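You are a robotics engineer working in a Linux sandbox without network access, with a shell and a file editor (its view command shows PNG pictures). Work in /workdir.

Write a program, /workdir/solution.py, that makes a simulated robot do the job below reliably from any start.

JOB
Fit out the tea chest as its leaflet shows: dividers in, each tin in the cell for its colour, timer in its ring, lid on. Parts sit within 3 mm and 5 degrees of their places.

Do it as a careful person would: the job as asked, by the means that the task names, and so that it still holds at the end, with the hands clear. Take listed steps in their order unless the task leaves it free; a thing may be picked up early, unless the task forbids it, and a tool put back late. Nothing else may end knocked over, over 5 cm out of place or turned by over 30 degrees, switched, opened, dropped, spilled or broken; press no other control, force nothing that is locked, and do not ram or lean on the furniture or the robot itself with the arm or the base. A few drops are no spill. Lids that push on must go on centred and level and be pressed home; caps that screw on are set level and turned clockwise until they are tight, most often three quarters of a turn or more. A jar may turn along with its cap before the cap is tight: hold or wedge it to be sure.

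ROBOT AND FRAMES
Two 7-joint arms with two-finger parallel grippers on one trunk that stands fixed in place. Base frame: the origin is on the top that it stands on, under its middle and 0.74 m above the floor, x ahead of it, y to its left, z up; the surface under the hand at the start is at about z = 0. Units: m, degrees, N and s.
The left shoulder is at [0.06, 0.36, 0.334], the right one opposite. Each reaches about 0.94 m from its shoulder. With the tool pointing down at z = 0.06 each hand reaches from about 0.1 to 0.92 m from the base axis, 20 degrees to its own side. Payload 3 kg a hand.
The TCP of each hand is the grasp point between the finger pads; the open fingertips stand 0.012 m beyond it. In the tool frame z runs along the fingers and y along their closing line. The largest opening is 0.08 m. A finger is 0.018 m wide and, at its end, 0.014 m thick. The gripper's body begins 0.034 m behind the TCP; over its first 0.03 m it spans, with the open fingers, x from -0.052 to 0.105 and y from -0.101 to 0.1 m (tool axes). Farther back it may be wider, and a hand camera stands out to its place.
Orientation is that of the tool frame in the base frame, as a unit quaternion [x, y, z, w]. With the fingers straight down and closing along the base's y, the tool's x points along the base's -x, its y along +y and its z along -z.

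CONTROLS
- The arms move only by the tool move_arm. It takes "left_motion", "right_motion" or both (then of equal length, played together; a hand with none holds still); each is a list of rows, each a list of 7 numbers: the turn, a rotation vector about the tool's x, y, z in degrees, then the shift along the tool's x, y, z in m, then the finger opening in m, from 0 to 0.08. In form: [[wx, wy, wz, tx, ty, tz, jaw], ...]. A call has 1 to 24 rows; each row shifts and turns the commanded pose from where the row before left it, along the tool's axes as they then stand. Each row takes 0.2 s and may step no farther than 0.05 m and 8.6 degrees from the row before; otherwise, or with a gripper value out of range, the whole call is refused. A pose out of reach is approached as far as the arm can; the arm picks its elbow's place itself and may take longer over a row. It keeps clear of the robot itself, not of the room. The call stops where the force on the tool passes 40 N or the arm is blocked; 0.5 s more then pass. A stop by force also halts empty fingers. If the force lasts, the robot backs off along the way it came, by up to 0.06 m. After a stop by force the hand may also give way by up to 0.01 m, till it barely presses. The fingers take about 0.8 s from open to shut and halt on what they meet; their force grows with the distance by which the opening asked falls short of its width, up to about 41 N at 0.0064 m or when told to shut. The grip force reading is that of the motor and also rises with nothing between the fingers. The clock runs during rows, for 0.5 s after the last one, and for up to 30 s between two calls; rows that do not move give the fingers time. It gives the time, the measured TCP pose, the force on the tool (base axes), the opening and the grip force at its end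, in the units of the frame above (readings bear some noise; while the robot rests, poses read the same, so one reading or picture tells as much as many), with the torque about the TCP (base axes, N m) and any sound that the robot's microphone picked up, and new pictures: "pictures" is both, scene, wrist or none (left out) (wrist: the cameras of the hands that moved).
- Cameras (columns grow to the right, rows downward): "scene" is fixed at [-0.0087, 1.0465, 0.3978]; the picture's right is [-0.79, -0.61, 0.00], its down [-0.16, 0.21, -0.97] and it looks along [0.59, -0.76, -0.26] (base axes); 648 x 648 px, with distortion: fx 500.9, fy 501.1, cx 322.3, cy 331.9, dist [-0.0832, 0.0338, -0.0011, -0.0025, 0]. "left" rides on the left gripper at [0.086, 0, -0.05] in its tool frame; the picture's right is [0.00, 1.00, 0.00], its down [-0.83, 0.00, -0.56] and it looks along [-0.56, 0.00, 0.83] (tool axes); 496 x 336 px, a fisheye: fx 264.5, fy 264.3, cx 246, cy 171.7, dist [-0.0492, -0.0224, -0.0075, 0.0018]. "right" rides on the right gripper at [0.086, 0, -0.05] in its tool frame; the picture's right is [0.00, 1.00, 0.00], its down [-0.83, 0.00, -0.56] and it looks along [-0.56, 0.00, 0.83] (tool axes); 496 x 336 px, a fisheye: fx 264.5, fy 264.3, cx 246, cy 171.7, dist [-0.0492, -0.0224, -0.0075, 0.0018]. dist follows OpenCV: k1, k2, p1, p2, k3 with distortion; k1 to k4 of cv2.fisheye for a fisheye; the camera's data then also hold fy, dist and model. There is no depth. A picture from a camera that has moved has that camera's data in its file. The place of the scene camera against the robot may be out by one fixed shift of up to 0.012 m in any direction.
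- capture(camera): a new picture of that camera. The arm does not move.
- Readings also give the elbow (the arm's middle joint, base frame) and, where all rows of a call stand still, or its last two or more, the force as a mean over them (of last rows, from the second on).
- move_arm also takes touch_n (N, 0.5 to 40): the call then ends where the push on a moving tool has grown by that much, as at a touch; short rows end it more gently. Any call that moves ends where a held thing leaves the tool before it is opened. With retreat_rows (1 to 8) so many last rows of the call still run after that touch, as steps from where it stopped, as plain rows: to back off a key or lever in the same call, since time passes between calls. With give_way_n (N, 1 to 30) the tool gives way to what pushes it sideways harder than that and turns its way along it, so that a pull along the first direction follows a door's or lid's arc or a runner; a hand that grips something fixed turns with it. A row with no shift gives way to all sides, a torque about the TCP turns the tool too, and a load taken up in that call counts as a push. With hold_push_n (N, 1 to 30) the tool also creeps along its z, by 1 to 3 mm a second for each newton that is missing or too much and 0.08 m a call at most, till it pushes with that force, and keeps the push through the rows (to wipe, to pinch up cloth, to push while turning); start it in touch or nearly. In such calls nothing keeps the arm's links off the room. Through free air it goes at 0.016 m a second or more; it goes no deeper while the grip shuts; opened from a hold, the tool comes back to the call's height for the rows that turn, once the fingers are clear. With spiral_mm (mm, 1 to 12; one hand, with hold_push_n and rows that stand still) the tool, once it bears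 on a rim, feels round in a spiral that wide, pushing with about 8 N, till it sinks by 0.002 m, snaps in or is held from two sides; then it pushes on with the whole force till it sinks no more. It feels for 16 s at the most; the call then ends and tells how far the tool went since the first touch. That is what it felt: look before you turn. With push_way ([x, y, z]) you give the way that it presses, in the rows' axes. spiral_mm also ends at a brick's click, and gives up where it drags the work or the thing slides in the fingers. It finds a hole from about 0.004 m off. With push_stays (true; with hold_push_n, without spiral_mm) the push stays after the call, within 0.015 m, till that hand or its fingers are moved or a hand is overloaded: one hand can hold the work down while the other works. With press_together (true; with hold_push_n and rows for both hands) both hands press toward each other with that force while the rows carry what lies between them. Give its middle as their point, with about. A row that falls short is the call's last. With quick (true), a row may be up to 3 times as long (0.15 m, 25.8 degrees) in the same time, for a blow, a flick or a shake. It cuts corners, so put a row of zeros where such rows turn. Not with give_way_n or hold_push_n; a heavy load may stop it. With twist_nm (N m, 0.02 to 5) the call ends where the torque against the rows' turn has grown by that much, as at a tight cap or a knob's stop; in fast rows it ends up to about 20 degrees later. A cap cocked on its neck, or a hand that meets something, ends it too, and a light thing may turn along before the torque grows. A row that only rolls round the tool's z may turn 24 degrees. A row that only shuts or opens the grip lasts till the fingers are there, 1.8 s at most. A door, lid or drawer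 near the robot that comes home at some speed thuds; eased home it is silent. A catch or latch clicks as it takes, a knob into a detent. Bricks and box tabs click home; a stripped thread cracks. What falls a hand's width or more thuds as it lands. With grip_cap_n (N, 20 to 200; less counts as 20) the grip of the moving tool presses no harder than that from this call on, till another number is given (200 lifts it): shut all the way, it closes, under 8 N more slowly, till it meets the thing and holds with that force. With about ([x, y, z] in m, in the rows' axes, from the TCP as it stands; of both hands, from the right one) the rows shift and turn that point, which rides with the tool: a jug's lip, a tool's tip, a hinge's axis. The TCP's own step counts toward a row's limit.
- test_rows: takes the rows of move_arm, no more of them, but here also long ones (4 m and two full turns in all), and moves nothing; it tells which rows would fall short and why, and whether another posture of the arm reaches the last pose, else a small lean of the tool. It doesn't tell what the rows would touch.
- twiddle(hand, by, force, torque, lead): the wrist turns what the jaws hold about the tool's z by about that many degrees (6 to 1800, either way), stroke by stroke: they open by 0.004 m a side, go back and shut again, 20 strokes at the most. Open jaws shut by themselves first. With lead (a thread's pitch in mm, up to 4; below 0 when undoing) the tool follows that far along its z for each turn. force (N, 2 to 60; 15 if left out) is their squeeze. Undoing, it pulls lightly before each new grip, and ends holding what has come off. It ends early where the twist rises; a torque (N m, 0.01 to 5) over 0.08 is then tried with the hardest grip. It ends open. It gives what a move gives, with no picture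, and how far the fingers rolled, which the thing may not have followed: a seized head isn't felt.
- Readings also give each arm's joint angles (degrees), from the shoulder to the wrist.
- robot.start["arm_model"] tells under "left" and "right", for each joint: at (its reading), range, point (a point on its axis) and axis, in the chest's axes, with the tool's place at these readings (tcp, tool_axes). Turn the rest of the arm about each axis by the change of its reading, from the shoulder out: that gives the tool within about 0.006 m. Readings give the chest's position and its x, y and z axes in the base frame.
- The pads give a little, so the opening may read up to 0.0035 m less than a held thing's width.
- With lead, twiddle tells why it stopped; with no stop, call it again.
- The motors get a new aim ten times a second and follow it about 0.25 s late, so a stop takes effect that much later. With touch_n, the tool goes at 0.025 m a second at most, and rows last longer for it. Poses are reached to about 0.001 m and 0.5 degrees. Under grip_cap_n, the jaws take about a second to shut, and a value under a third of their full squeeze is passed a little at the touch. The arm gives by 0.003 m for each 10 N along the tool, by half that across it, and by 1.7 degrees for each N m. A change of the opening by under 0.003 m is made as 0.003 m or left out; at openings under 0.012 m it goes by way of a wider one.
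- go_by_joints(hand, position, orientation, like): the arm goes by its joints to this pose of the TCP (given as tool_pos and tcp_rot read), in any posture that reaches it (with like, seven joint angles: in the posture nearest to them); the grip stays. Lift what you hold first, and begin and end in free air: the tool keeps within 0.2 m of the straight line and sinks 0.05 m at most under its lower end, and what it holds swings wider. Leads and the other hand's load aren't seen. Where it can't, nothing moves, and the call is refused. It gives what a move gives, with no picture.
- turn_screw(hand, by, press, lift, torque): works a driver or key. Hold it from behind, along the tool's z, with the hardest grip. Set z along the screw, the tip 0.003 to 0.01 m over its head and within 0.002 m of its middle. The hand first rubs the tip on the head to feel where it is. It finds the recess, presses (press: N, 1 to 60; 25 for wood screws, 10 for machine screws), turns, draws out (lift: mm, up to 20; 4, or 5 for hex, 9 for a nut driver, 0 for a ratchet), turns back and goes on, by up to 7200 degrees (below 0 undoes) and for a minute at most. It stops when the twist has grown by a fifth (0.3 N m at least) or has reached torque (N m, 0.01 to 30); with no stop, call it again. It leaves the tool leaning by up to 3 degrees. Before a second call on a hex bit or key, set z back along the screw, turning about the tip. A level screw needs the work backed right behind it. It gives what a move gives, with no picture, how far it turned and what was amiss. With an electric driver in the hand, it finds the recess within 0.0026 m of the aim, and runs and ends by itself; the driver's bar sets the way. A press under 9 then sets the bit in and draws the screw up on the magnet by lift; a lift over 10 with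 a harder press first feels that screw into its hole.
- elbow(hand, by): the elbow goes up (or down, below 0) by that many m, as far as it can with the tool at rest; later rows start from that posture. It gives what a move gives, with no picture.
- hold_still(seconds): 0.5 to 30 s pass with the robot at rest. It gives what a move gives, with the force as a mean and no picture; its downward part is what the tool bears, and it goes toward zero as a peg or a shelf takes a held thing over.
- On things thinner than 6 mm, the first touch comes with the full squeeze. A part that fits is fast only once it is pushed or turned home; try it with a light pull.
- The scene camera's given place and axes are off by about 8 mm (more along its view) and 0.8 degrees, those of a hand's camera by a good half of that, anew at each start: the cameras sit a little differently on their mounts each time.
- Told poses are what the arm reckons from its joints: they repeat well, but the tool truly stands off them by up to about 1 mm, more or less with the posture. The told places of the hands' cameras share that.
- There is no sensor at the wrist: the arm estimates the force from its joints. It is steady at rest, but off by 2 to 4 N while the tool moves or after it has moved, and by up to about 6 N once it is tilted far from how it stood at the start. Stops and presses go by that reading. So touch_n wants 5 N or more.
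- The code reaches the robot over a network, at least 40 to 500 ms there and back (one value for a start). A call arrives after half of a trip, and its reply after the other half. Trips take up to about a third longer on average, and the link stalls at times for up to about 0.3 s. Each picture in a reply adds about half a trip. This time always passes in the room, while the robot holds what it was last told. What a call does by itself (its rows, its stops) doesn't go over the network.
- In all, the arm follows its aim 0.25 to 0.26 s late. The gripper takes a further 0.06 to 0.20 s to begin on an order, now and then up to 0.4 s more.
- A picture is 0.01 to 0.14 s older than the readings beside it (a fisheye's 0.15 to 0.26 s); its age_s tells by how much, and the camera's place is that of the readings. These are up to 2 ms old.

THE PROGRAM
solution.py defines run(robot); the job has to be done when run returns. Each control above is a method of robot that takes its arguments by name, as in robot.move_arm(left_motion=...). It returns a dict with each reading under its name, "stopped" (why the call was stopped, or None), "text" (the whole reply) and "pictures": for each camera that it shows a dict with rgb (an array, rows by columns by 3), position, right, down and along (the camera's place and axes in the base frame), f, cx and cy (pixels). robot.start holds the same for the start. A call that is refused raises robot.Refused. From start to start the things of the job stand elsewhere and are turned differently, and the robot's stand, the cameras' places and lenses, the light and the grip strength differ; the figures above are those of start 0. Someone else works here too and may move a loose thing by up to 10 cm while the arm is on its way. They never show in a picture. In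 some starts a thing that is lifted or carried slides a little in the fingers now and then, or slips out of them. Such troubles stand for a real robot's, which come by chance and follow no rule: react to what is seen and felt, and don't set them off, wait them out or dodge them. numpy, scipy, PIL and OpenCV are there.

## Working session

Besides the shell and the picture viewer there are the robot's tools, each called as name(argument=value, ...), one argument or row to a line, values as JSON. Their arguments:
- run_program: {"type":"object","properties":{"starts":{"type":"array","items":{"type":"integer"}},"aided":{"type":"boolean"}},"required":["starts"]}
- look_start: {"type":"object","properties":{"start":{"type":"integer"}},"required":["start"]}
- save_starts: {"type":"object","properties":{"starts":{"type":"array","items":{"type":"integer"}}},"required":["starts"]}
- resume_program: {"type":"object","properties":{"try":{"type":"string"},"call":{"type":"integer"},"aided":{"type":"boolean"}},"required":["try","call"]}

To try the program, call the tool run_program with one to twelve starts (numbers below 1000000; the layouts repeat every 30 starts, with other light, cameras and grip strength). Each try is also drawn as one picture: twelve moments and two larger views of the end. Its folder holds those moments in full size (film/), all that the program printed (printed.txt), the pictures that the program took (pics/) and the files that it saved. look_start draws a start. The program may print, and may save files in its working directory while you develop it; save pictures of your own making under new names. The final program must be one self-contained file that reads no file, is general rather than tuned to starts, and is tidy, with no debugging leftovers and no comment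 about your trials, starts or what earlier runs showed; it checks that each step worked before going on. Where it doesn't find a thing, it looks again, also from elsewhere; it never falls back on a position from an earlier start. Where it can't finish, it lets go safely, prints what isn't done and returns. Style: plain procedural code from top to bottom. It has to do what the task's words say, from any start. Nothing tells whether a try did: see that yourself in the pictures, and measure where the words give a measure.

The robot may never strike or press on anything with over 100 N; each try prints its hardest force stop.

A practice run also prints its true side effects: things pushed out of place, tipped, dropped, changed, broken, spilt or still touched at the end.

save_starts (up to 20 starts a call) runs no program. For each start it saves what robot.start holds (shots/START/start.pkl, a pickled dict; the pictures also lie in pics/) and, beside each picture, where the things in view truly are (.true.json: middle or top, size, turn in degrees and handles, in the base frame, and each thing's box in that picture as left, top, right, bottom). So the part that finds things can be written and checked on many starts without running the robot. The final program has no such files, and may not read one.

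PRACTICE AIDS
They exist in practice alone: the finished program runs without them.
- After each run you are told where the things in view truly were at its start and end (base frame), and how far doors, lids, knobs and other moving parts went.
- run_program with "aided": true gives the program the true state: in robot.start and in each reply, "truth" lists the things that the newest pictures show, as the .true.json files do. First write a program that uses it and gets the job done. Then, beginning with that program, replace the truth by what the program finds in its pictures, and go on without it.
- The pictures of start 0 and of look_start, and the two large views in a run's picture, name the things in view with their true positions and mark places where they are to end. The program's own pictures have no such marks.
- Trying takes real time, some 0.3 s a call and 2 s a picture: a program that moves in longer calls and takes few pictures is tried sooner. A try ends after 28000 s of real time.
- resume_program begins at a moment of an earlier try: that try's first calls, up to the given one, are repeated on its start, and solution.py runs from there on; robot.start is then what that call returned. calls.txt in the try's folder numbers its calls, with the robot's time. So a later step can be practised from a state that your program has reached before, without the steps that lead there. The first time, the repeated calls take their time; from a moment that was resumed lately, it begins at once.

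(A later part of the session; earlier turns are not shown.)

View /workdir/v/a.png

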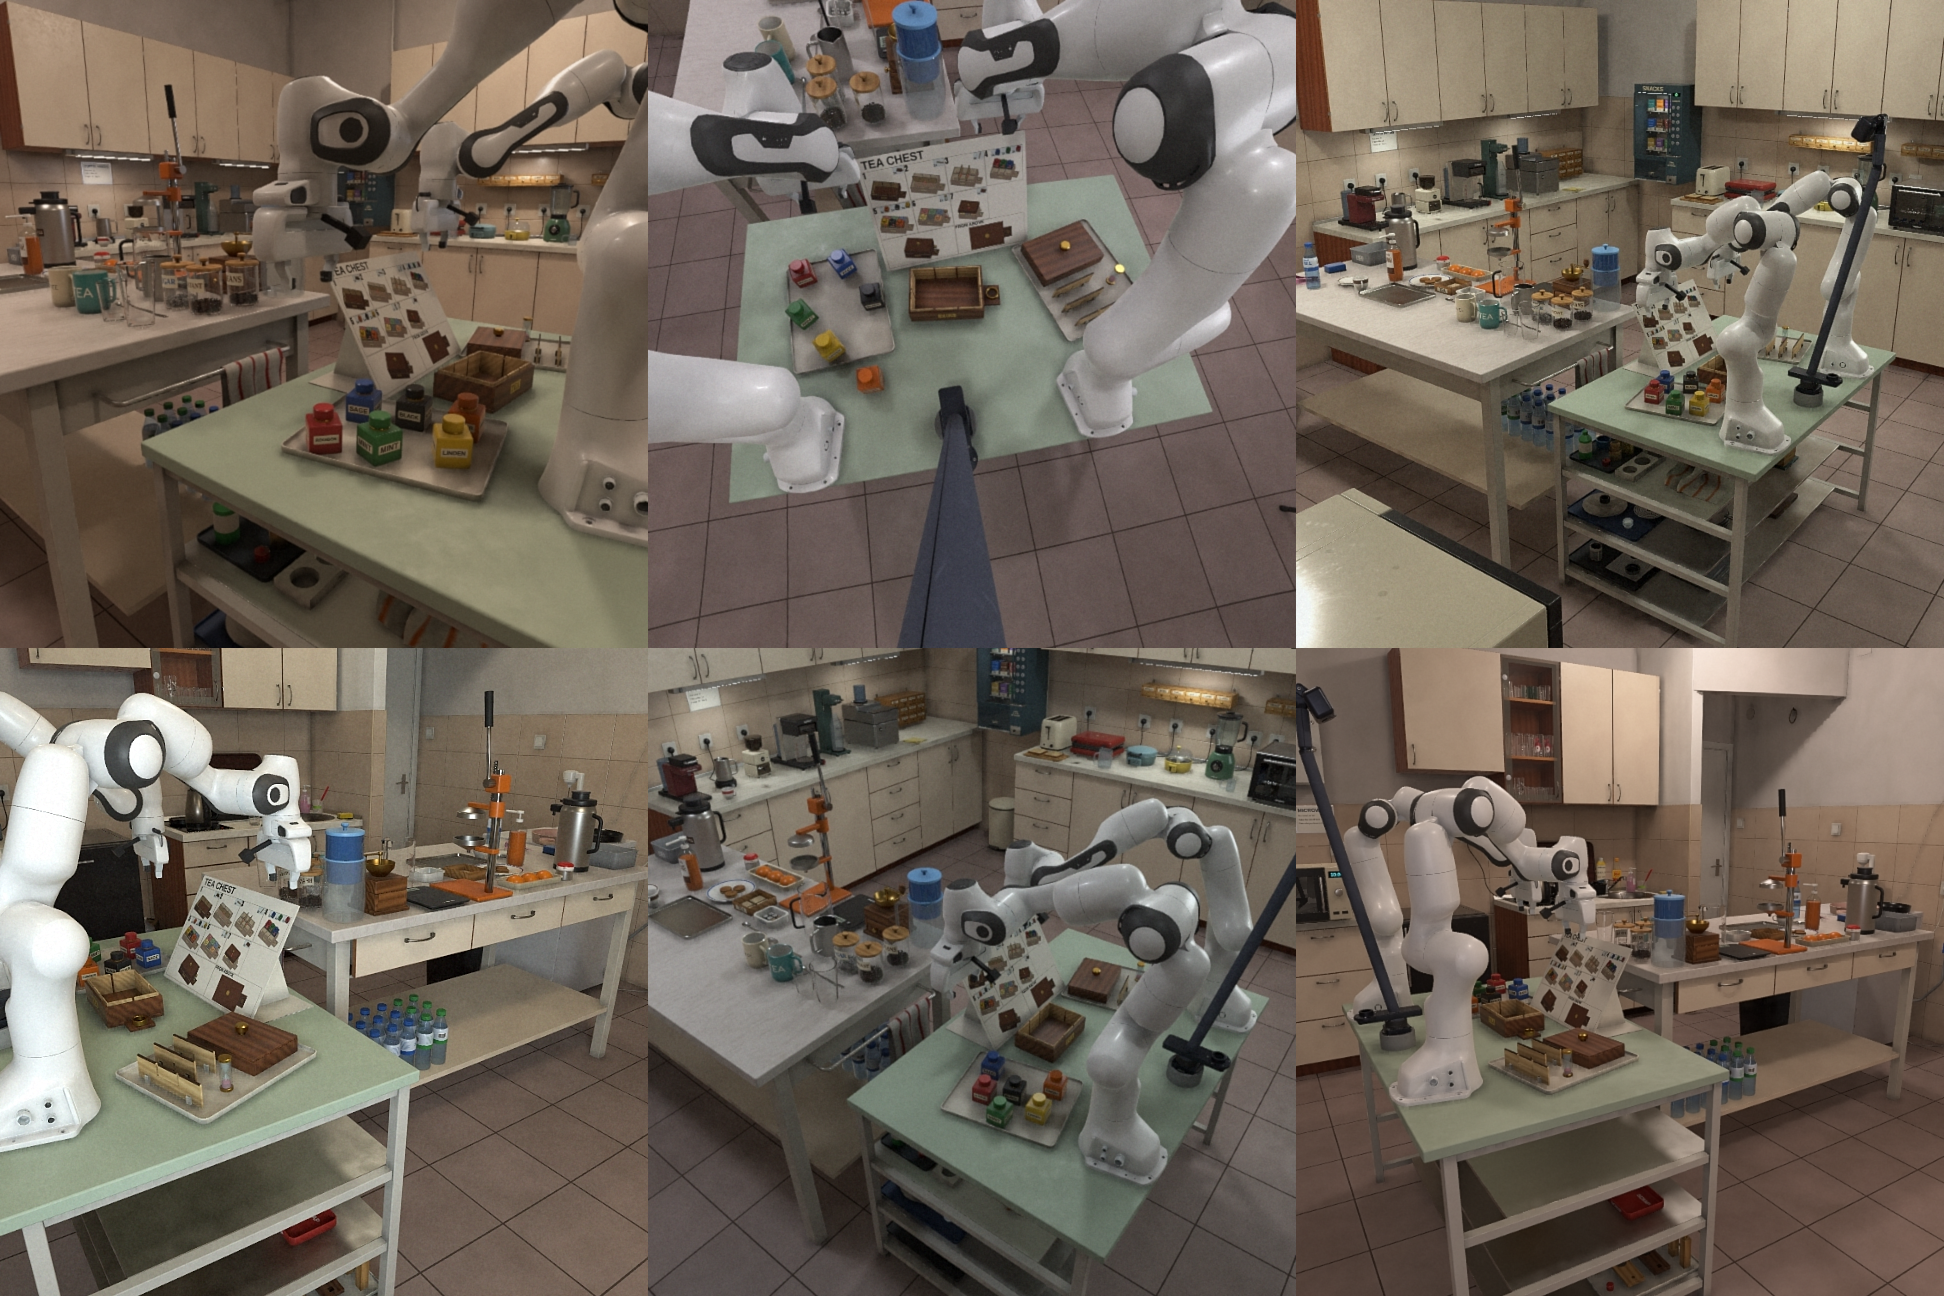

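```bash
cd /workdir && python3 -c "
import cv2,numpy as np
im=cv2.imread('shots/1/pics/000_scene.png')[110:420,120:520]
cv2.imwrite('v/a.png',cv2.resize(im,None,fx=4,fy=4,interpolation=cv2.INTER_CUBIC))
ims=[cv2.imread(f'shots/{s}/pics/000_right.png')[::-1,::-1] for s in range(12)]
cv2.imwrite('v/b.png',np.vstack([np.hstack(ims[i*4:i*4+4]) for i in range(3)]))
"
```

```text
(no output)
```

View /workdir/v/a.png

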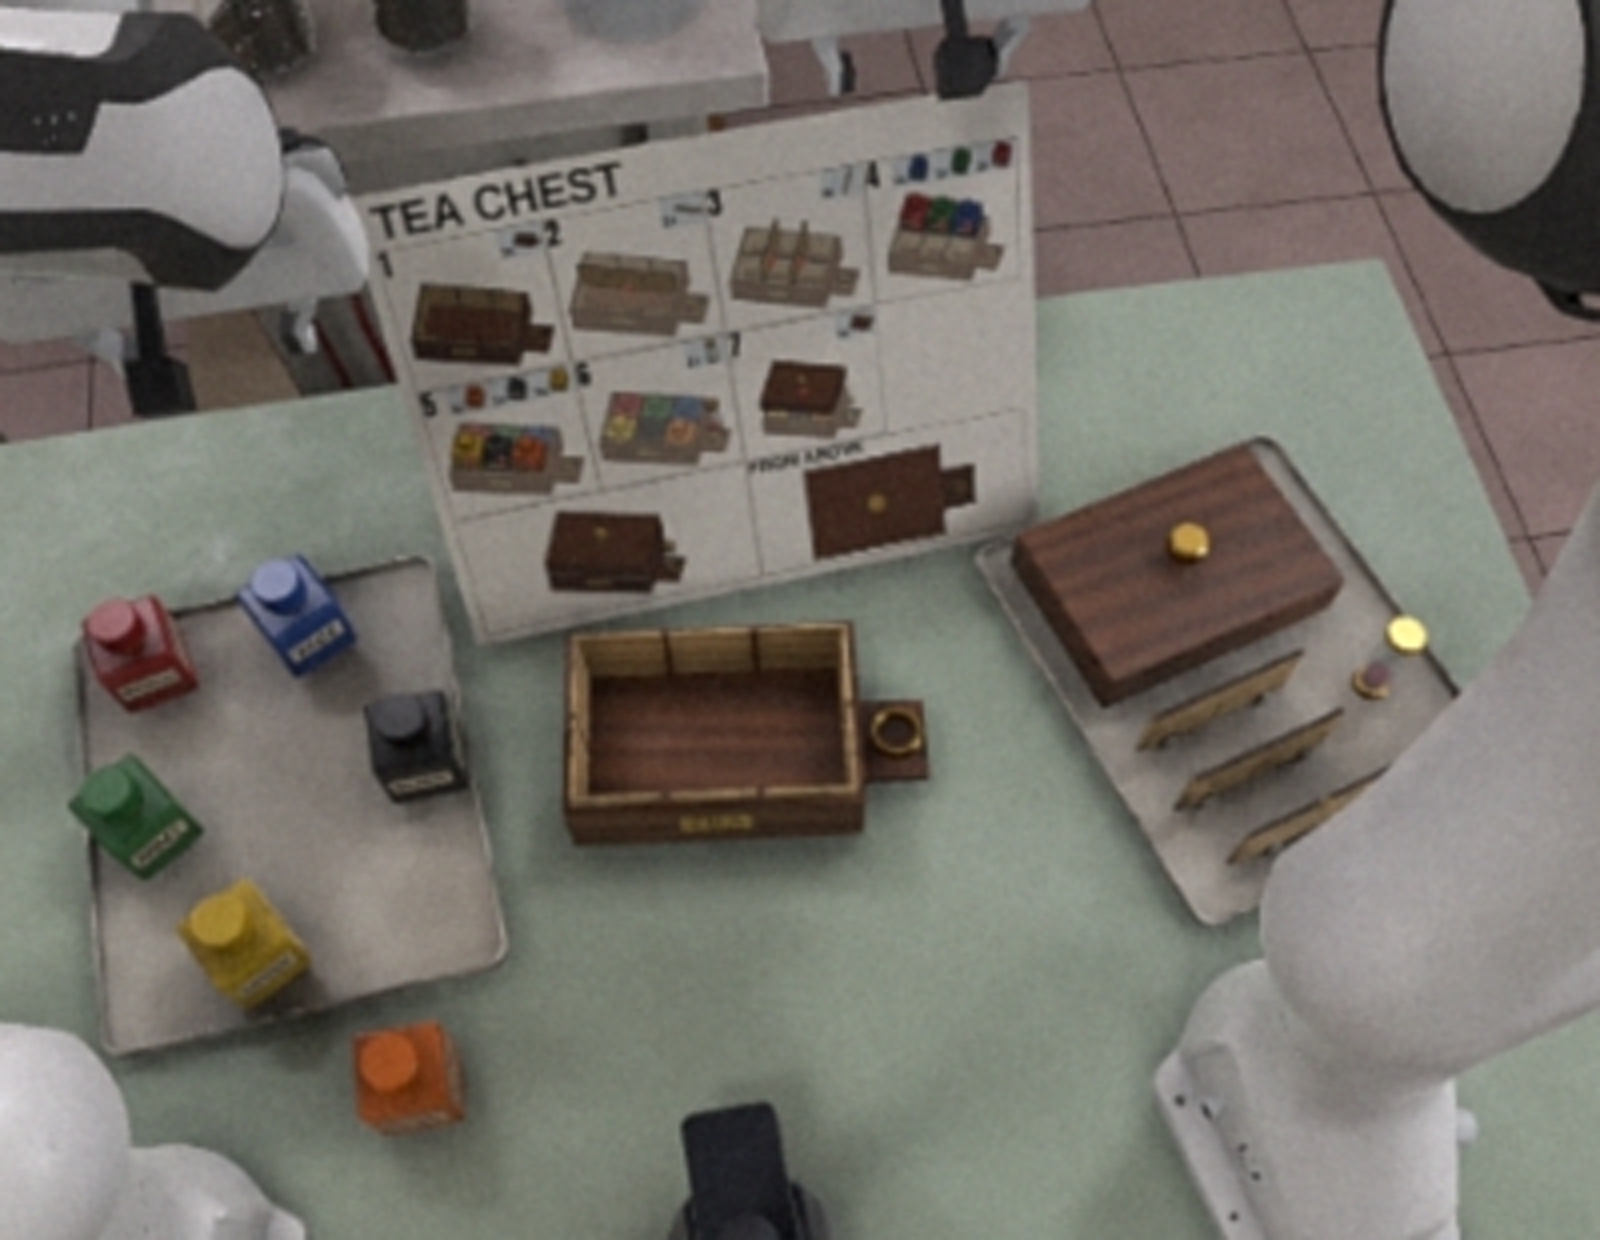

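View /workdir/v/b.png

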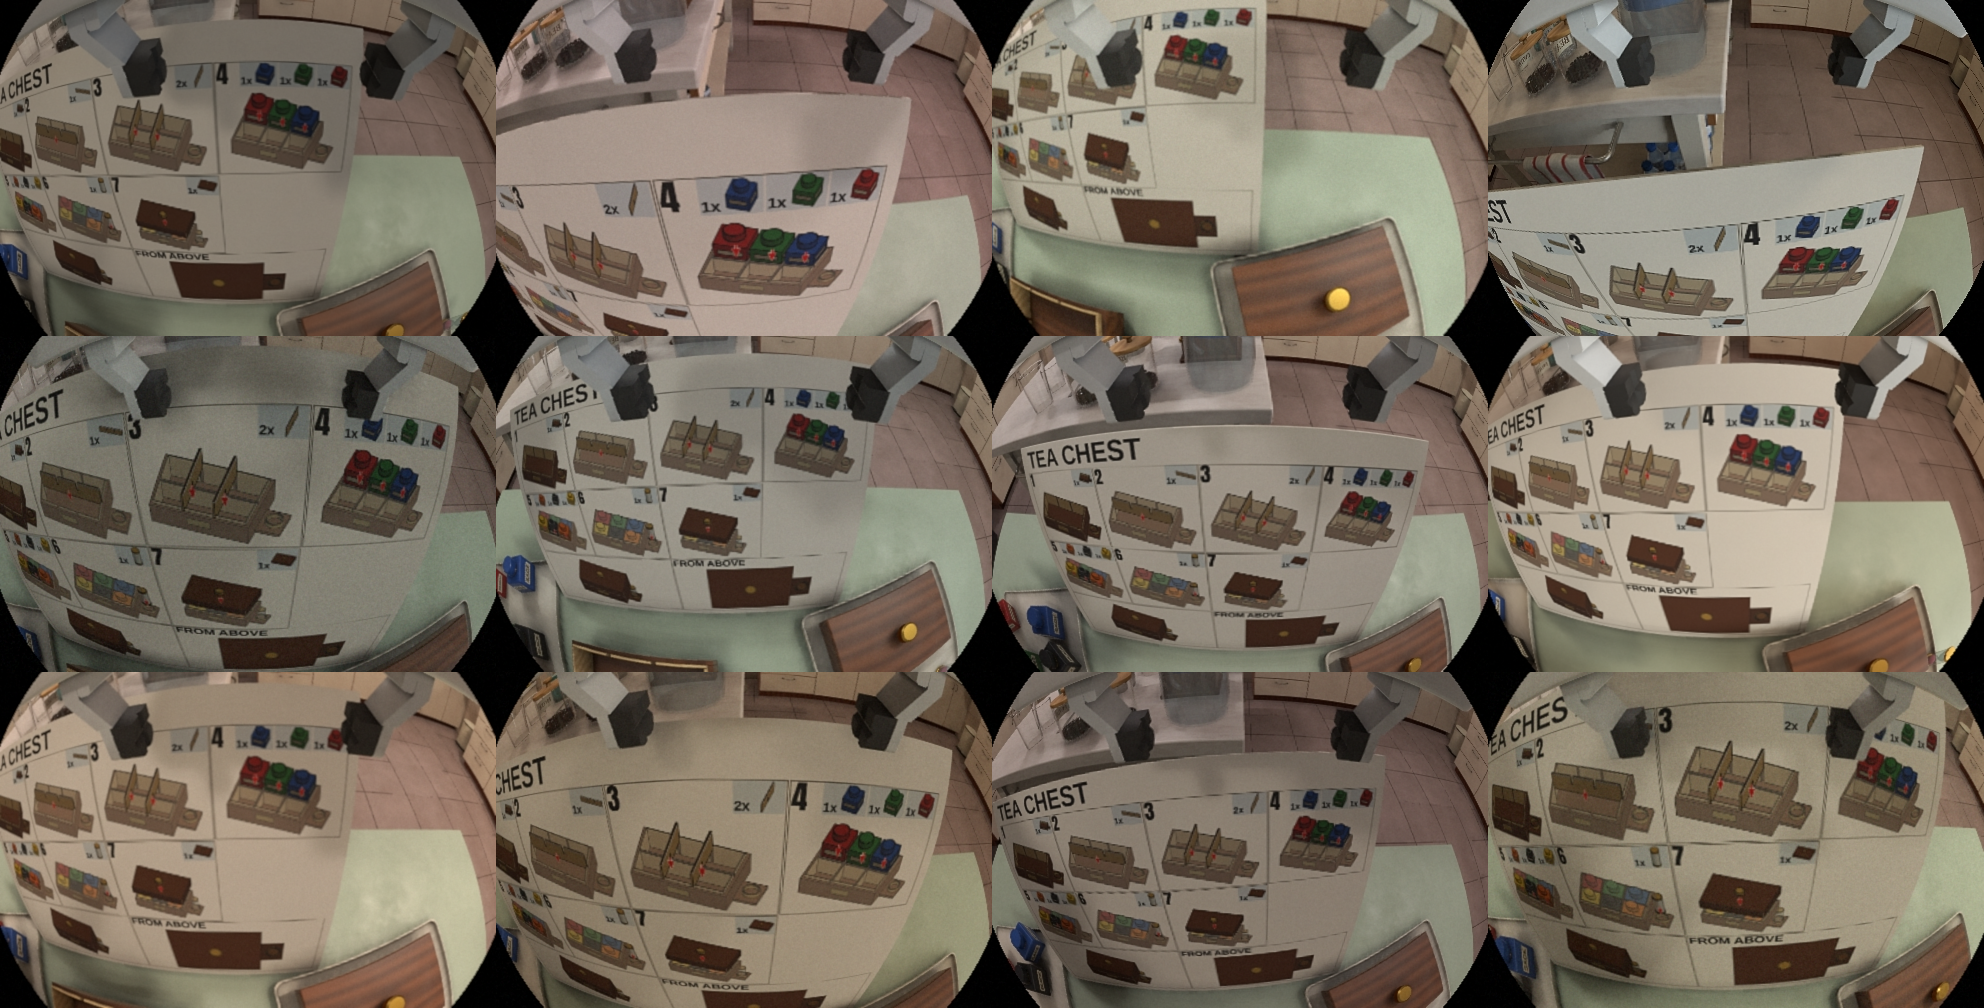

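look_start(
  start=1,
)

```text
time: 0.0
left_tool_pos: [0.5163, 0.2166, 0.2598]
left_tcp_rot: [0.0, 1.0, 0.0, 0.0]
left_contact_force: [0.0, -0.1, 0.0]
left_torque: [0.01, 0.0, 0.0]
left_gripper_width: 0.0801
left_gripper_force: 0.1
left_joint angles: [5.2, -6.5, 12.2, 137.5, 1.8, 48.9, 16.1]
left_elbow: [0.102, 0.3389, 0.6569]
right_tool_pos: [0.6463, -0.2137, 0.277]
right_tcp_rot: [0.0, 1.0, 0.0, 0.0]
right_contact_force: [0.0, 0.0, 0.0]
right_torque: [-0.01, -0.01, 0.01]
right_gripper_width: 0.0801
right_gripper_force: 0.2
right_joint angles: [9.6, 12.6, 4.7, 110.5, -1.2, 56.9, 14.8]
right_elbow: [0.206, -0.328, 0.6241]
chest position: [0.0001, -0.0001, 0.3339]
chest axes: [[1.0, 0.0, 0.0], [0.0, 1.0, 0.0], [0.0, 0.0, 1.0]]
head pan, tilt: [-9.5, 68.8]
pictures: runs/003_start1/pics/000_scene.png, runs/003_start1/pics/000_right.png, runs/003_start1/pics/000_left.png
```

```bash
cd /workdir && ls -R runs | head -20; python3 -c "
import cv2,numpy as np
im=cv2.imread('runs/003_start1/pics/000_scene.png')
cv2.imwrite('v/a.png',cv2.resize(im,None,fx=2,fy=2,interpolation=cv2.INTER_CUBIC))
ims=[cv2.imread(f'shots/{s}/pics/000_right.png')[::-1,::-1] for s in range(12,30)]
ims=[cv2.resize(i,(372,252)) for i in ims]
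ims+= [ims[0]*0]*2
cv2.imwrite('v/b.png',np.vstack([np.hstack(ims[i*5:i*5+5]) for i in range(4)]))
"
```

```text
runs:
003_start1

runs/003_start1:
pics

runs/003_start1/pics:
000_left.json
000_left.png
000_right.json
000_right.png
000_scene.json
000_scene.png
```

View /workdir/v/a.png

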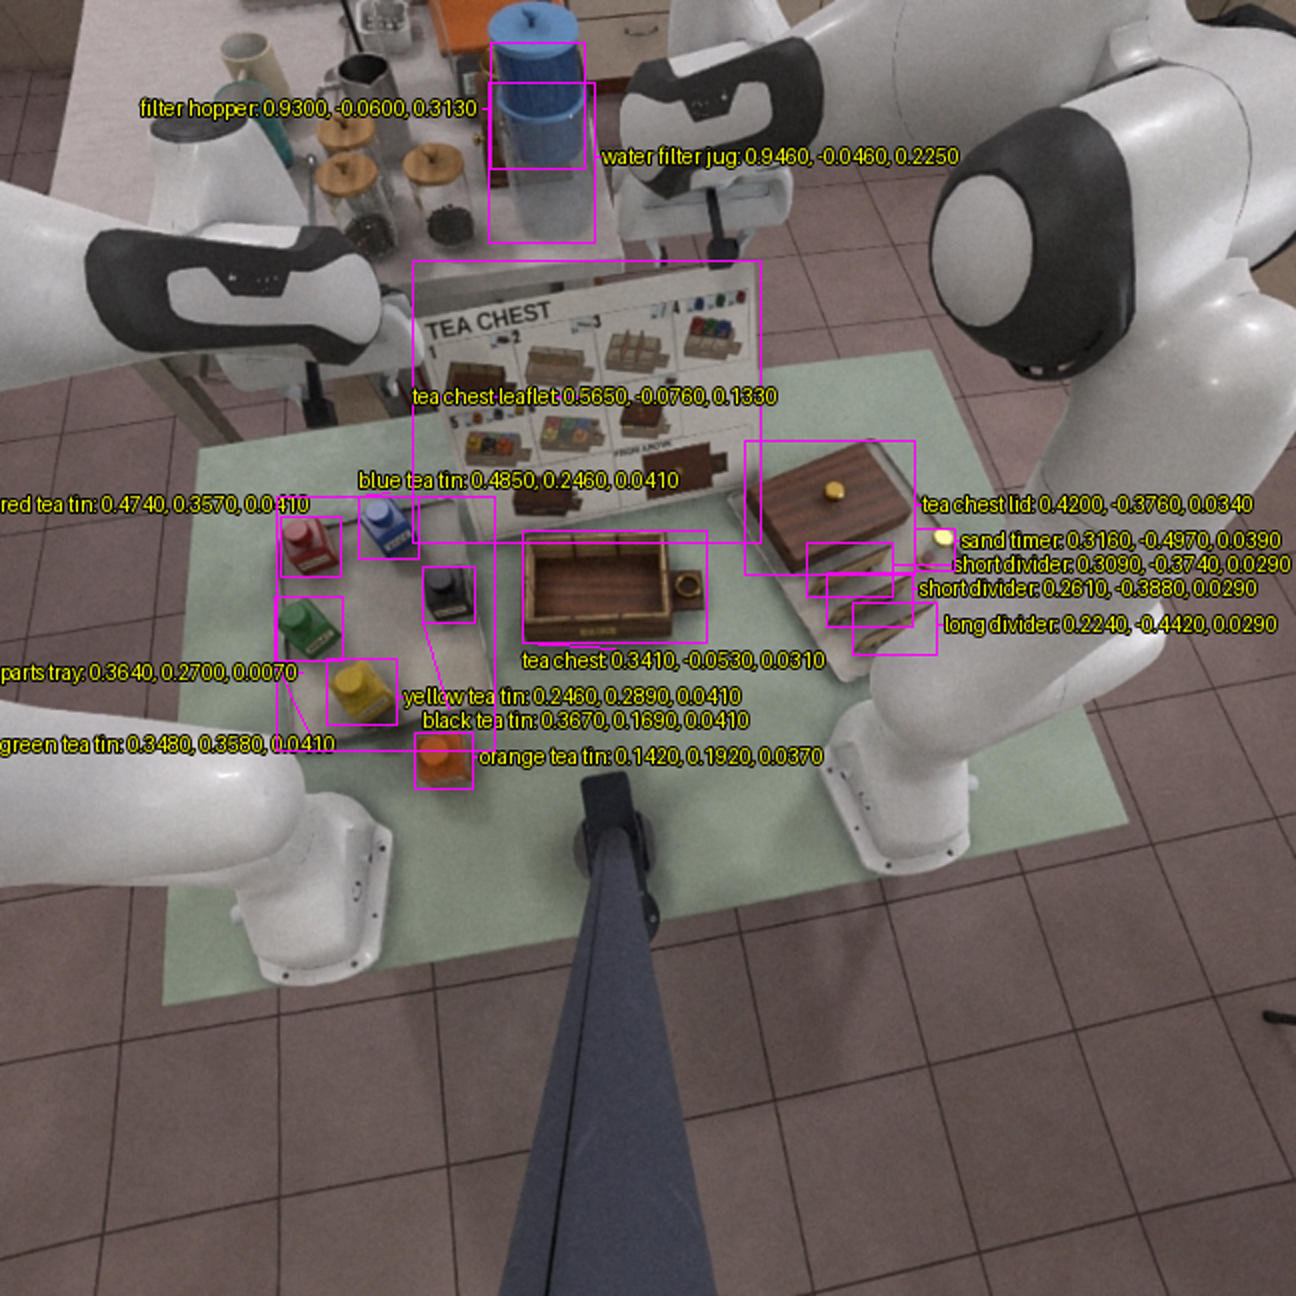

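View /workdir/v/b.png

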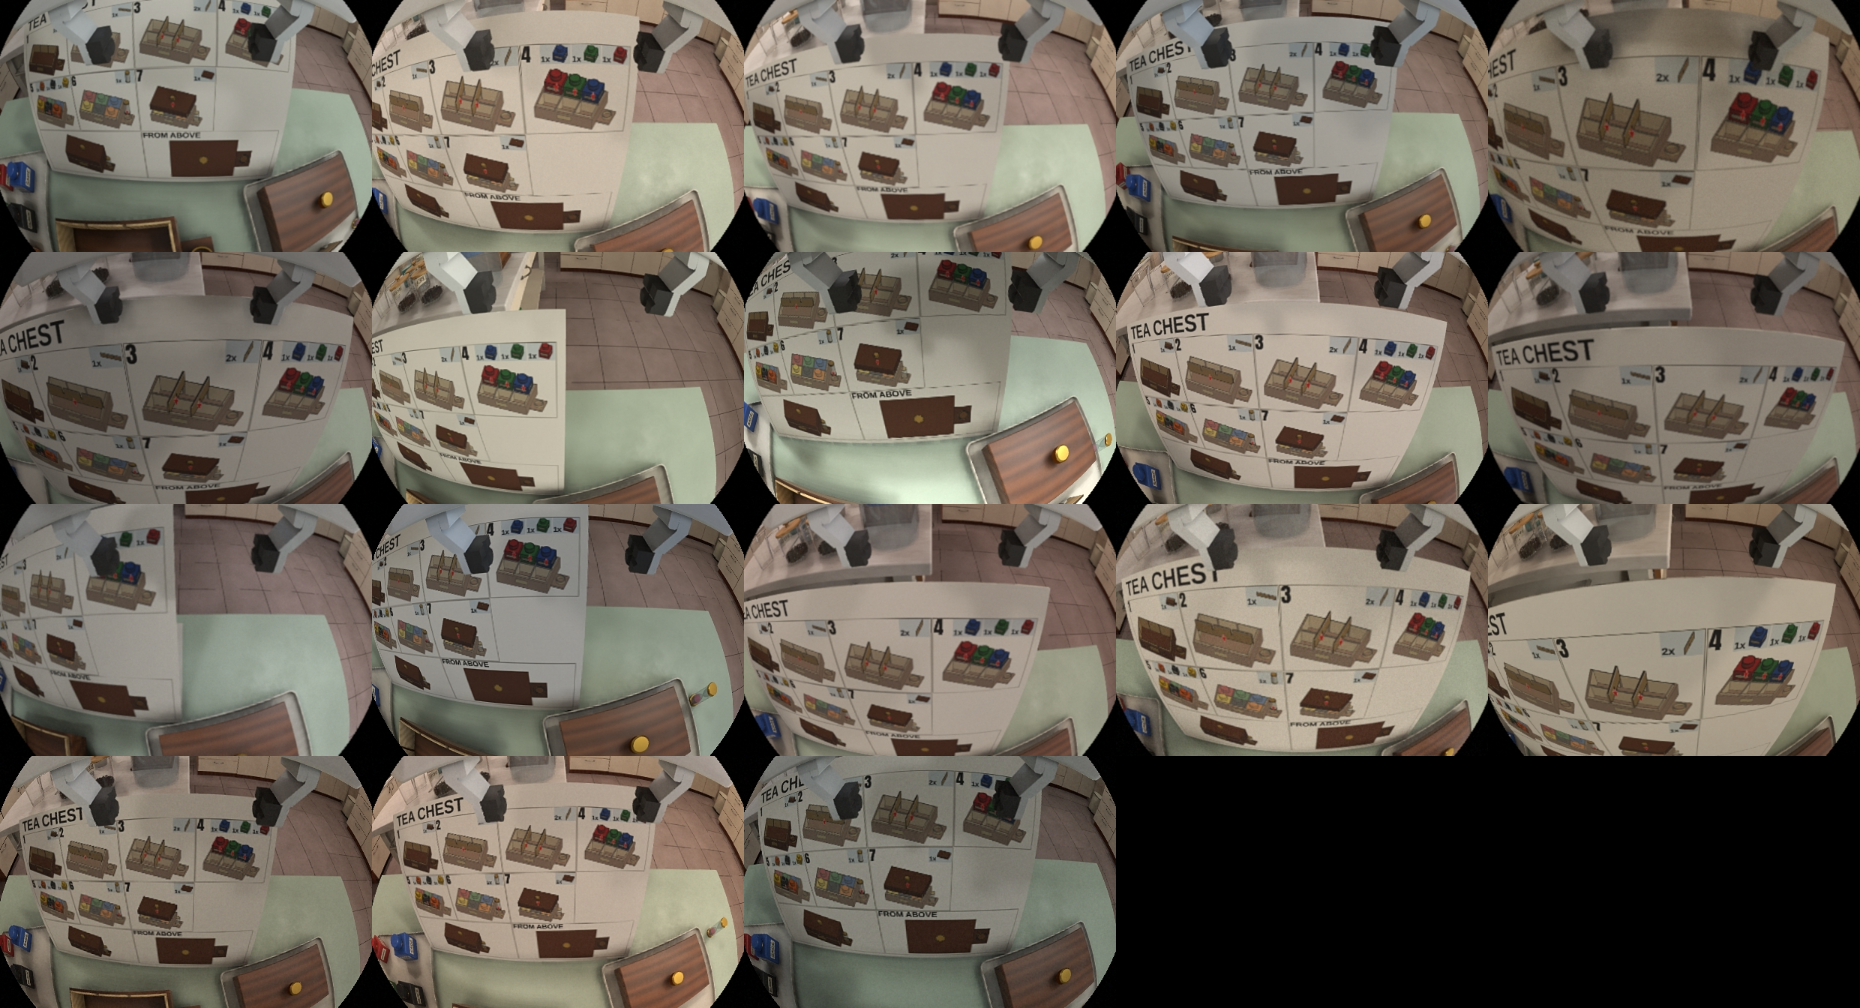

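```bash
cd /workdir && mkdir -p dev && cat > dev/motion.py <<'EOF'
import numpy as np, cv2, pickle
from scipy.spatial.transform import Rotation as Rot

DOWN = np.diag([-1.0, 1.0, -1.0])
def tool_rot(yaw, pitch=0.0, roll=0.0):
    # pitch>0 : camera looks more steeply down
    return Rot.from_euler('z', yaw, degrees=True).as_matrix() @ DOWN @ Rot.from_euler('yx', [pitch, roll], degrees=True).as_matrix()
S = {}
def pose(hand):
    r = S['last']
    return np.array(r[hand+'_tool_pos']), Rot.from_quat(r[hand+'_tcp_rot']).as_matrix()
def rows_between(p0, R0, p1, R1, jaw, step=0.045, turn=8.0):
    rv = Rot.from_matrix(R0.T @ R1).as_rotvec()
    n = int(max(1, np.ceil(np.linalg.norm(p1-p0)/step), np.ceil(np.degrees(np.linalg.norm(rv))/turn)))
    rows = []
    R = R0
    dR = Rot.from_rotvec(rv/n).as_matrix()
    for i in range(n):
        rows.append([*np.degrees(rv/n), *(R.T @ (p1-p0)/n), jaw])
        R = R @ dR
    return [[float(x) for x in r] for r in rows]
def go(robot, hand, p, R, jaw=0.08, **kw):
    p0, R0 = pose(hand)
    rows = rows_between(p0, R0, np.array(p, float), R, jaw, **{k: kw.pop(k) for k in ('step','turn') if k in kw})
    for i in range(0, len(rows), 24):
        S['last'] = robot.move_arm(**{hand+'_motion': rows[i:i+24]}, **kw)
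        if S['last']['stopped']: print('stopped', S['last']['stopped']); break
    q, Q = pose(hand)
    print(hand, 'err mm', np.round((q-p)*1000,1), 'deg', np.round(np.degrees(Rot.from_matrix(R.T@Q).as_rotvec()),2), 't', S['last']['time'], S['last'][hand+'_joint angles'], S['last'][hand+'_contact_force'])
    return S['last']
LOG = []
def snap(robot, hand, tag):
    r = robot.capture(camera=hand)
    S['last'] = {**S['last'], **r}
    LOG.append((tag, hand, S['last']))
    return r
def cam_at(target, dist, yaw, pitch):
    R = tool_rot(yaw, pitch)
    along = R @ np.array([-0.56, 0, 0.83]); along /= np.linalg.norm(along)
    return np.array(target) - dist*along - R @ np.array([0.086, 0, -0.05]), R
EOF
cat dev/motion.py > solution.py; cat >> solution.py <<'EOF'
def run(robot):
    S['last'] = robot.start
    T = {}
    for t in robot.start['truth']: T.setdefault(t['name'], []).append(t)
    c = np.array(T['tea chest'][0]['centre'])
    p, R = pose('right')
    go(robot, 'right', [p[0], p[1], 0.34], R)
    go(robot, 'right', [0.38, -0.3, 0.32], tool_rot(0))
    r = snap(robot, 'right', 'a'); print(r['text']); print(r.keys())
    p, R = pose('left')
    go(robot, 'left', [p[0], p[1], 0.34], R)
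    go(robot, 'left', [0.35, 0.4, 0.30], tool_rot(0))
    for yaw, pitch, d in [(0, 20, 0.25), (0, 0, 0.2), (0,30,0.2),(60, 0, 0.2), (90, 0, 0.2),(-60,0,0.2),(0,0,0.2)]:
        go(robot, 'right', *cam_at([c[0], c[1], 0.05], d, yaw, pitch))
        snap(robot, 'right', 'chest')
    sd = np.array(T['short divider'][0]['centre'])
    go(robot, 'right', [0.38, -0.3, 0.2], tool_rot(0))
    for yaw, pitch, d in [(15, 20, 0.25), (15, 0, 0.2), (15, -20, 0.2), (-75, 0, 0.2),(-75, -20, 0.2),(-30,0,0.2)]:
        go(robot, 'right', *cam_at([sd[0], sd[1], 0.04], d, yaw, pitch))
        snap(robot, 'right', 'div')
    g = np.array(T['green tea tin'][0]['centre'])
    for yaw, pitch, d in [(0, 25, 0.3), (0, 0, 0.2), (0, -15, 0.2)]:
        go(robot, 'left', *cam_at([g[0], g[1]-0.05, 0.06], d, yaw, pitch))
        snap(robot, 'left', 'tins')
    pickle.dump(LOG, open('log.pkl', 'wb'))
EOF
```

```text
(no output)
```

run_program(
  starts=[2],
  aided=true,
)

```text
start 2: the program ran to its end; ended at 45 s after 38 calls; force stops 0; side effects: none; picture: runs/004_start2/film.png
truly, at the start (base frame, m): tea chest middle [0.338, -0.039, 0.031], turned -87.0 degrees; long divider middle [0.232, -0.408, 0.029], turned -78.0 degrees; short divider middle [0.272, -0.356, 0.029], turned 12.0 degrees; short divider middle [0.321, -0.346, 0.029], turned 12.0 degrees; red tea tin middle [0.426, 0.318, 0.041], turned -78.0 degrees; green tea tin middle [0.32, 0.347, 0.041], turned -161.0 degrees; blue tea tin middle [0.446, 0.224, 0.041], turned -78.0 degrees; yellow tea tin middle [0.253, 0.306, 0.041], turned 10.0 degrees; black tea tin middle [0.369, 0.174, 0.041], turned -58.0 degrees; orange tea tin middle [0.262, 0.185, 0.041], turned -78.0 degrees; sand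 timer middle [0.32, -0.469, 0.039], turned -78.0 degrees; tea chest lid middle [0.431, -0.355, 0.034], turned -78.0 degrees; tea chest leaflet middle [0.596, -0.066, 0.133], turned -90.0 degrees; parts tray middle [0.345, 0.265, 0.007], turned -78.0 degrees; parts tray middle [0.357, -0.381, 0.01], turned -78.0 degrees
truly, at the end (base frame, m): tea chest middle [0.338, -0.039, 0.031], turned -87.0 degrees; long divider middle [0.232, -0.408, 0.029], turned -78.0 degrees; short divider middle [0.272, -0.356, 0.029], turned 12.0 degrees; short divider middle [0.321, -0.346, 0.029], turned 12.0 degrees; red tea tin middle [0.426, 0.318, 0.041], turned -78.0 degrees; green tea tin middle [0.32, 0.347, 0.041], turned -161.0 degrees; blue tea tin middle [0.446, 0.224, 0.041], turned -78.0 degrees; yellow tea tin middle [0.253, 0.306, 0.041], turned 10.0 degrees; black tea tin middle [0.369, 0.174, 0.041], turned -58.0 degrees; orange tea tin middle [0.262, 0.185, 0.041], turned -78.0 degrees; sand timer middle [0.32, -0.469, 0.039], turned -78.0 degrees; tea chest lid middle [0.431, -0.355, 0.034], turned -78.0 degrees; parts tray middle [0.345, 0.265, 0.007], turned -78.0 degrees; parts tray middle [0.357, -0.381, 0.01], turned -78.0 degrees; striped tea towel middle [0.236, 0.228, -0.23], its own corners [[0.153, 0.056, -0.244], [0.334, 0.039, -0.244], [0.291, 0.371, -0.244], [0.114, 0.412, -0.244]], 47% lying open; tea chest leaflet middle [0.596, -0.066, 0.133], turned -90.0 degrees
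err mm [-0.1  0.6 -0.4] deg [-0.11 -0.23  0.  ] t 2.5 [7.0, -40.6, 3.5, 157.6, 2.6, 62.7, 8.5] [1.2, 0.0, -0.7]
taken
dict_keys(['stopped', 'text', 'taken', 'truth', 'pictures'])
left err mm [0.  0.4 0.5] deg [ 0.   -0.11  0.  ] t 4.0 [0.0, -22.3, 15.0, 140.0, 6.4, 61.8, 10.9] [1.4, -1.4, 0.8]
left err mm [-0.4 -0.7 -0.5] deg [ 0.23 -0.11  0.  ] t 5.8 [-7.4, -46.9, -0.5, 164.4, -0.1, 62.5, -7.7] [0.4, -1.5, 1.0]
right err mm [-0.  -0.4  0.6] deg [0.   0.28 0.  ] t 8.1 [20.9, -3.2, 22.7, 138.6, 17.3, 60.5, 32.7] [0.6, -0.7, -0.7]
right err mm [ 0.2 -0.6  0. ] deg [ 0.   -0.23  0.11] t 9.9 [23.4, -6.9, 29.5, 154.5, 6.2, 31.5, 47.6] [1.4, -0.5, 0.8]
right err mm [ 0.1  0.5 -0.6] deg [ 0.14  0.16 -0.08] t 12.1 [17.6, 12.2, 21.8, 129.7, 15.8, 63.7, 29.5] [0.1, 0.0, -2.3]
right err mm [-0.3  0.5 -0.1] deg [ 0.06 -0.1  -0.16] t 15.1 [23.0, -8.3, 26.7, 156.1, 7.0, 31.4, -16.7] [2.1, 0.2, -0.3]
right err mm [ 0.4  0.2 -0.2] deg [-0.16  0.    0.16] t 17.2 [24.8, -6.9, 22.7, 154.9, 5.2, 31.6, -46.9] [0.2, 0.6, 0.0]
right err mm [-0.2 -0.2  0.1] deg [-0.06 -0.1   0.1 ] t 22.2 [17.0, -2.7, 35.7, 149.8, 2.8, 32.5, 110.5] [0.3, -1.1, 0.8]
right err mm [ 0.6 -0.1 -0.4] deg [-0.23  0.11  0.  ] t 25.2 [22.0, -6.9, 30.8, 154.5, 7.1, 31.5, 46.6] [1.4, -0.4, 1.1]
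right err mm [-1.2 -0.2  1.7] deg [ 0.    0.   -0.23] t 27.8 [6.6, -27.3, 4.8, 167.8, 3.4, 39.5, 8.0] [1.0, 0.6, 0.0]
right err mm [-0.5  0.3 -0.3] deg [ 0.21 -0.57  0.11] t 29.5 [4.6, -40.0, -0.4, 172.5, -4.2, 66.6, -8.2] [2.0, 1.1, -0.3]
right err mm [25.9  7.6 45. ] deg [ 0.25 18.37  0.1 ] t 30.9 [11.0, -40.9, -8.3, 173.7, -9.5, 65.5, -3.9] [2.9, 0.2, 0.0]
right err mm [62.  16.9 60.1] deg [ 0.11 38.01  0.2 ] t 32.5 [22.1, -43.4, -22.2, 173.7, -18.8, 67.2, 3.5] [1.6, -0.3, -0.3]
right err mm [  4.6 -16.1  29. ] deg [  8.95   9.3  -58.11] t 34.8 [54.7, -79.7, -68.2, 173.8, -57.8, 89.9, 64.8] [1.4, 0.6, 0.6]
right err mm [ 14.3 -52.9  44.9] deg [ -1.31  27.49 -59.46] t 36.2 [54.7, -79.6, -68.2, 173.7, -57.8, 89.9, 64.7] [1.4, 0.7, 0.5]
right err mm [20.2 -4.1 29.1] deg [  4.52  11.53 -13.41] t 37.6 [54.7, -79.6, -68.2, 173.7, -57.8, 89.9, 64.7] [1.4, 0.7, 0.6]
left err mm [-0.2 -1.   0.2] deg [-0.29  0.07 -0.3 ] t 39.7 [0.4, -29.0, 9.8, 153.3, 7.9, 80.4, 5.0] [1.9, -0.9, 2.0]
left err mm [ 5.1  0.2 11.3] deg [0.34 2.64 0.11] t 43.1 [-37.8, -78.1, 68.2, 173.7, 65.9, 82.9, -31.8] [0.4, -1.2, 1.5]
left err mm [33.5  0.3 21.3] deg [ 0.24 17.64  0.08] t 44.7 [-39.1, -81.8, 69.8, 173.5, 67.9, 86.3, -33.0] [0.2, -0.4, 0.9]
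```

```bash
cd /workdir && ls runs/004_start2 runs/004_start2/pics; cat runs/004_start2/printed.txt | head -5; cat runs/004_start2/calls.txt | head -8 | cut -c1-400; cat > dev/sheet.py <<'EOF'
import sys,cv2,numpy as np,glob
def sheet(files,out,cols=3,scale=1.3,flip=True):
    ims=[]
    for f in files:
        im=cv2.imread(f) if isinstance(f,str) else f
        if flip: im=im[::-1,::-1]
        im=cv2.resize(im,None,fx=scale,fy=scale,interpolation=cv2.INTER_CUBIC)
        if isinstance(f,str): cv2.putText(im,f.split('/')[-1][:-4],(5,15),0,0.5,(0,255,255),1)
        ims.append(im)
    while len(ims)%cols: ims.append(ims[0]*0)
    cv2.imwrite(out,np.vstack([np.hstack(ims[i:i+cols]) for i in range(0,len(ims),cols)]))
if __name__=='__main__':
    sheet(sys.argv[4:],sys.argv[1],int(sys.argv[2]),float(sys.argv[3]))
EOF
python3 dev/sheet.py v/a.png 3 1.3 $(ls runs/004_start2/pics/*.png | grep -v 000_ | head -9); python3 dev/sheet.py v/b.png 3 1.3 $(ls runs/004_start2/pics/*.png | grep -v 000_ | tail -n +10)
```

```text
runs/004_start2:
calls.txt
film
film.png
log.pkl
pics
printed.txt
solution.py

runs/004_start2/pics:
000_left.json
000_left.png
000_right.json
000_right.png
000_scene.json
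000_scene.png
003_right.json
003_right.png
008_right.json
008_right.png
010_right.json
010_right.png
013_right.json
013_right.png
015_right.json
015_right.png
018_right.json
018_right.png
021_right.json
021_right.png
023_right.json
023_right.png
027_right.json
027_right.png
029_right.json
029_right.png
031_right.json
031_right.png
034_right.json
034_right.png
036_right.json
036_right.png
038_right.json
038_right.png
040_left.json
040_left.png
043_left.json
043_left.png
045_left.json
045_left.png
right err mm [-0.2 -0.3 -0.1] deg [ 0.   -0.11  0.  ] t 1.1 [7.1, -17.1, 5.9, 135.9, 2.0, 61.0, 11.9] [0.9, -0.5, 0.1]
right err mm [-0.1  0.6 -0.4] deg [-0.11 -0.23  0.  ] t 2.5 [7.0, -40.6, 3.5, 157.6, 2.6, 62.7, 8.5] [1.2, 0.0, -0.7]
taken
dict_keys(['stopped', 'text', 'taken', 'truth', 'pictures'])
left err mm [0.  0.4 0.5] deg [ 0.   -0.11  0.  ] t 4.0 [0.0, -22.3, 15.0, 140.0, 6.4, 61.8, 10.9] [1.4, -1.4, 0.8]
1 1.1 s move_arm
2 2.5 s move_arm
3 2.8 s capture
4 4.0 s move_arm
5 5.8 s move_arm
6 8.1 s move_arm
7 8.4 s capture
8 9.9 s move_arm
```

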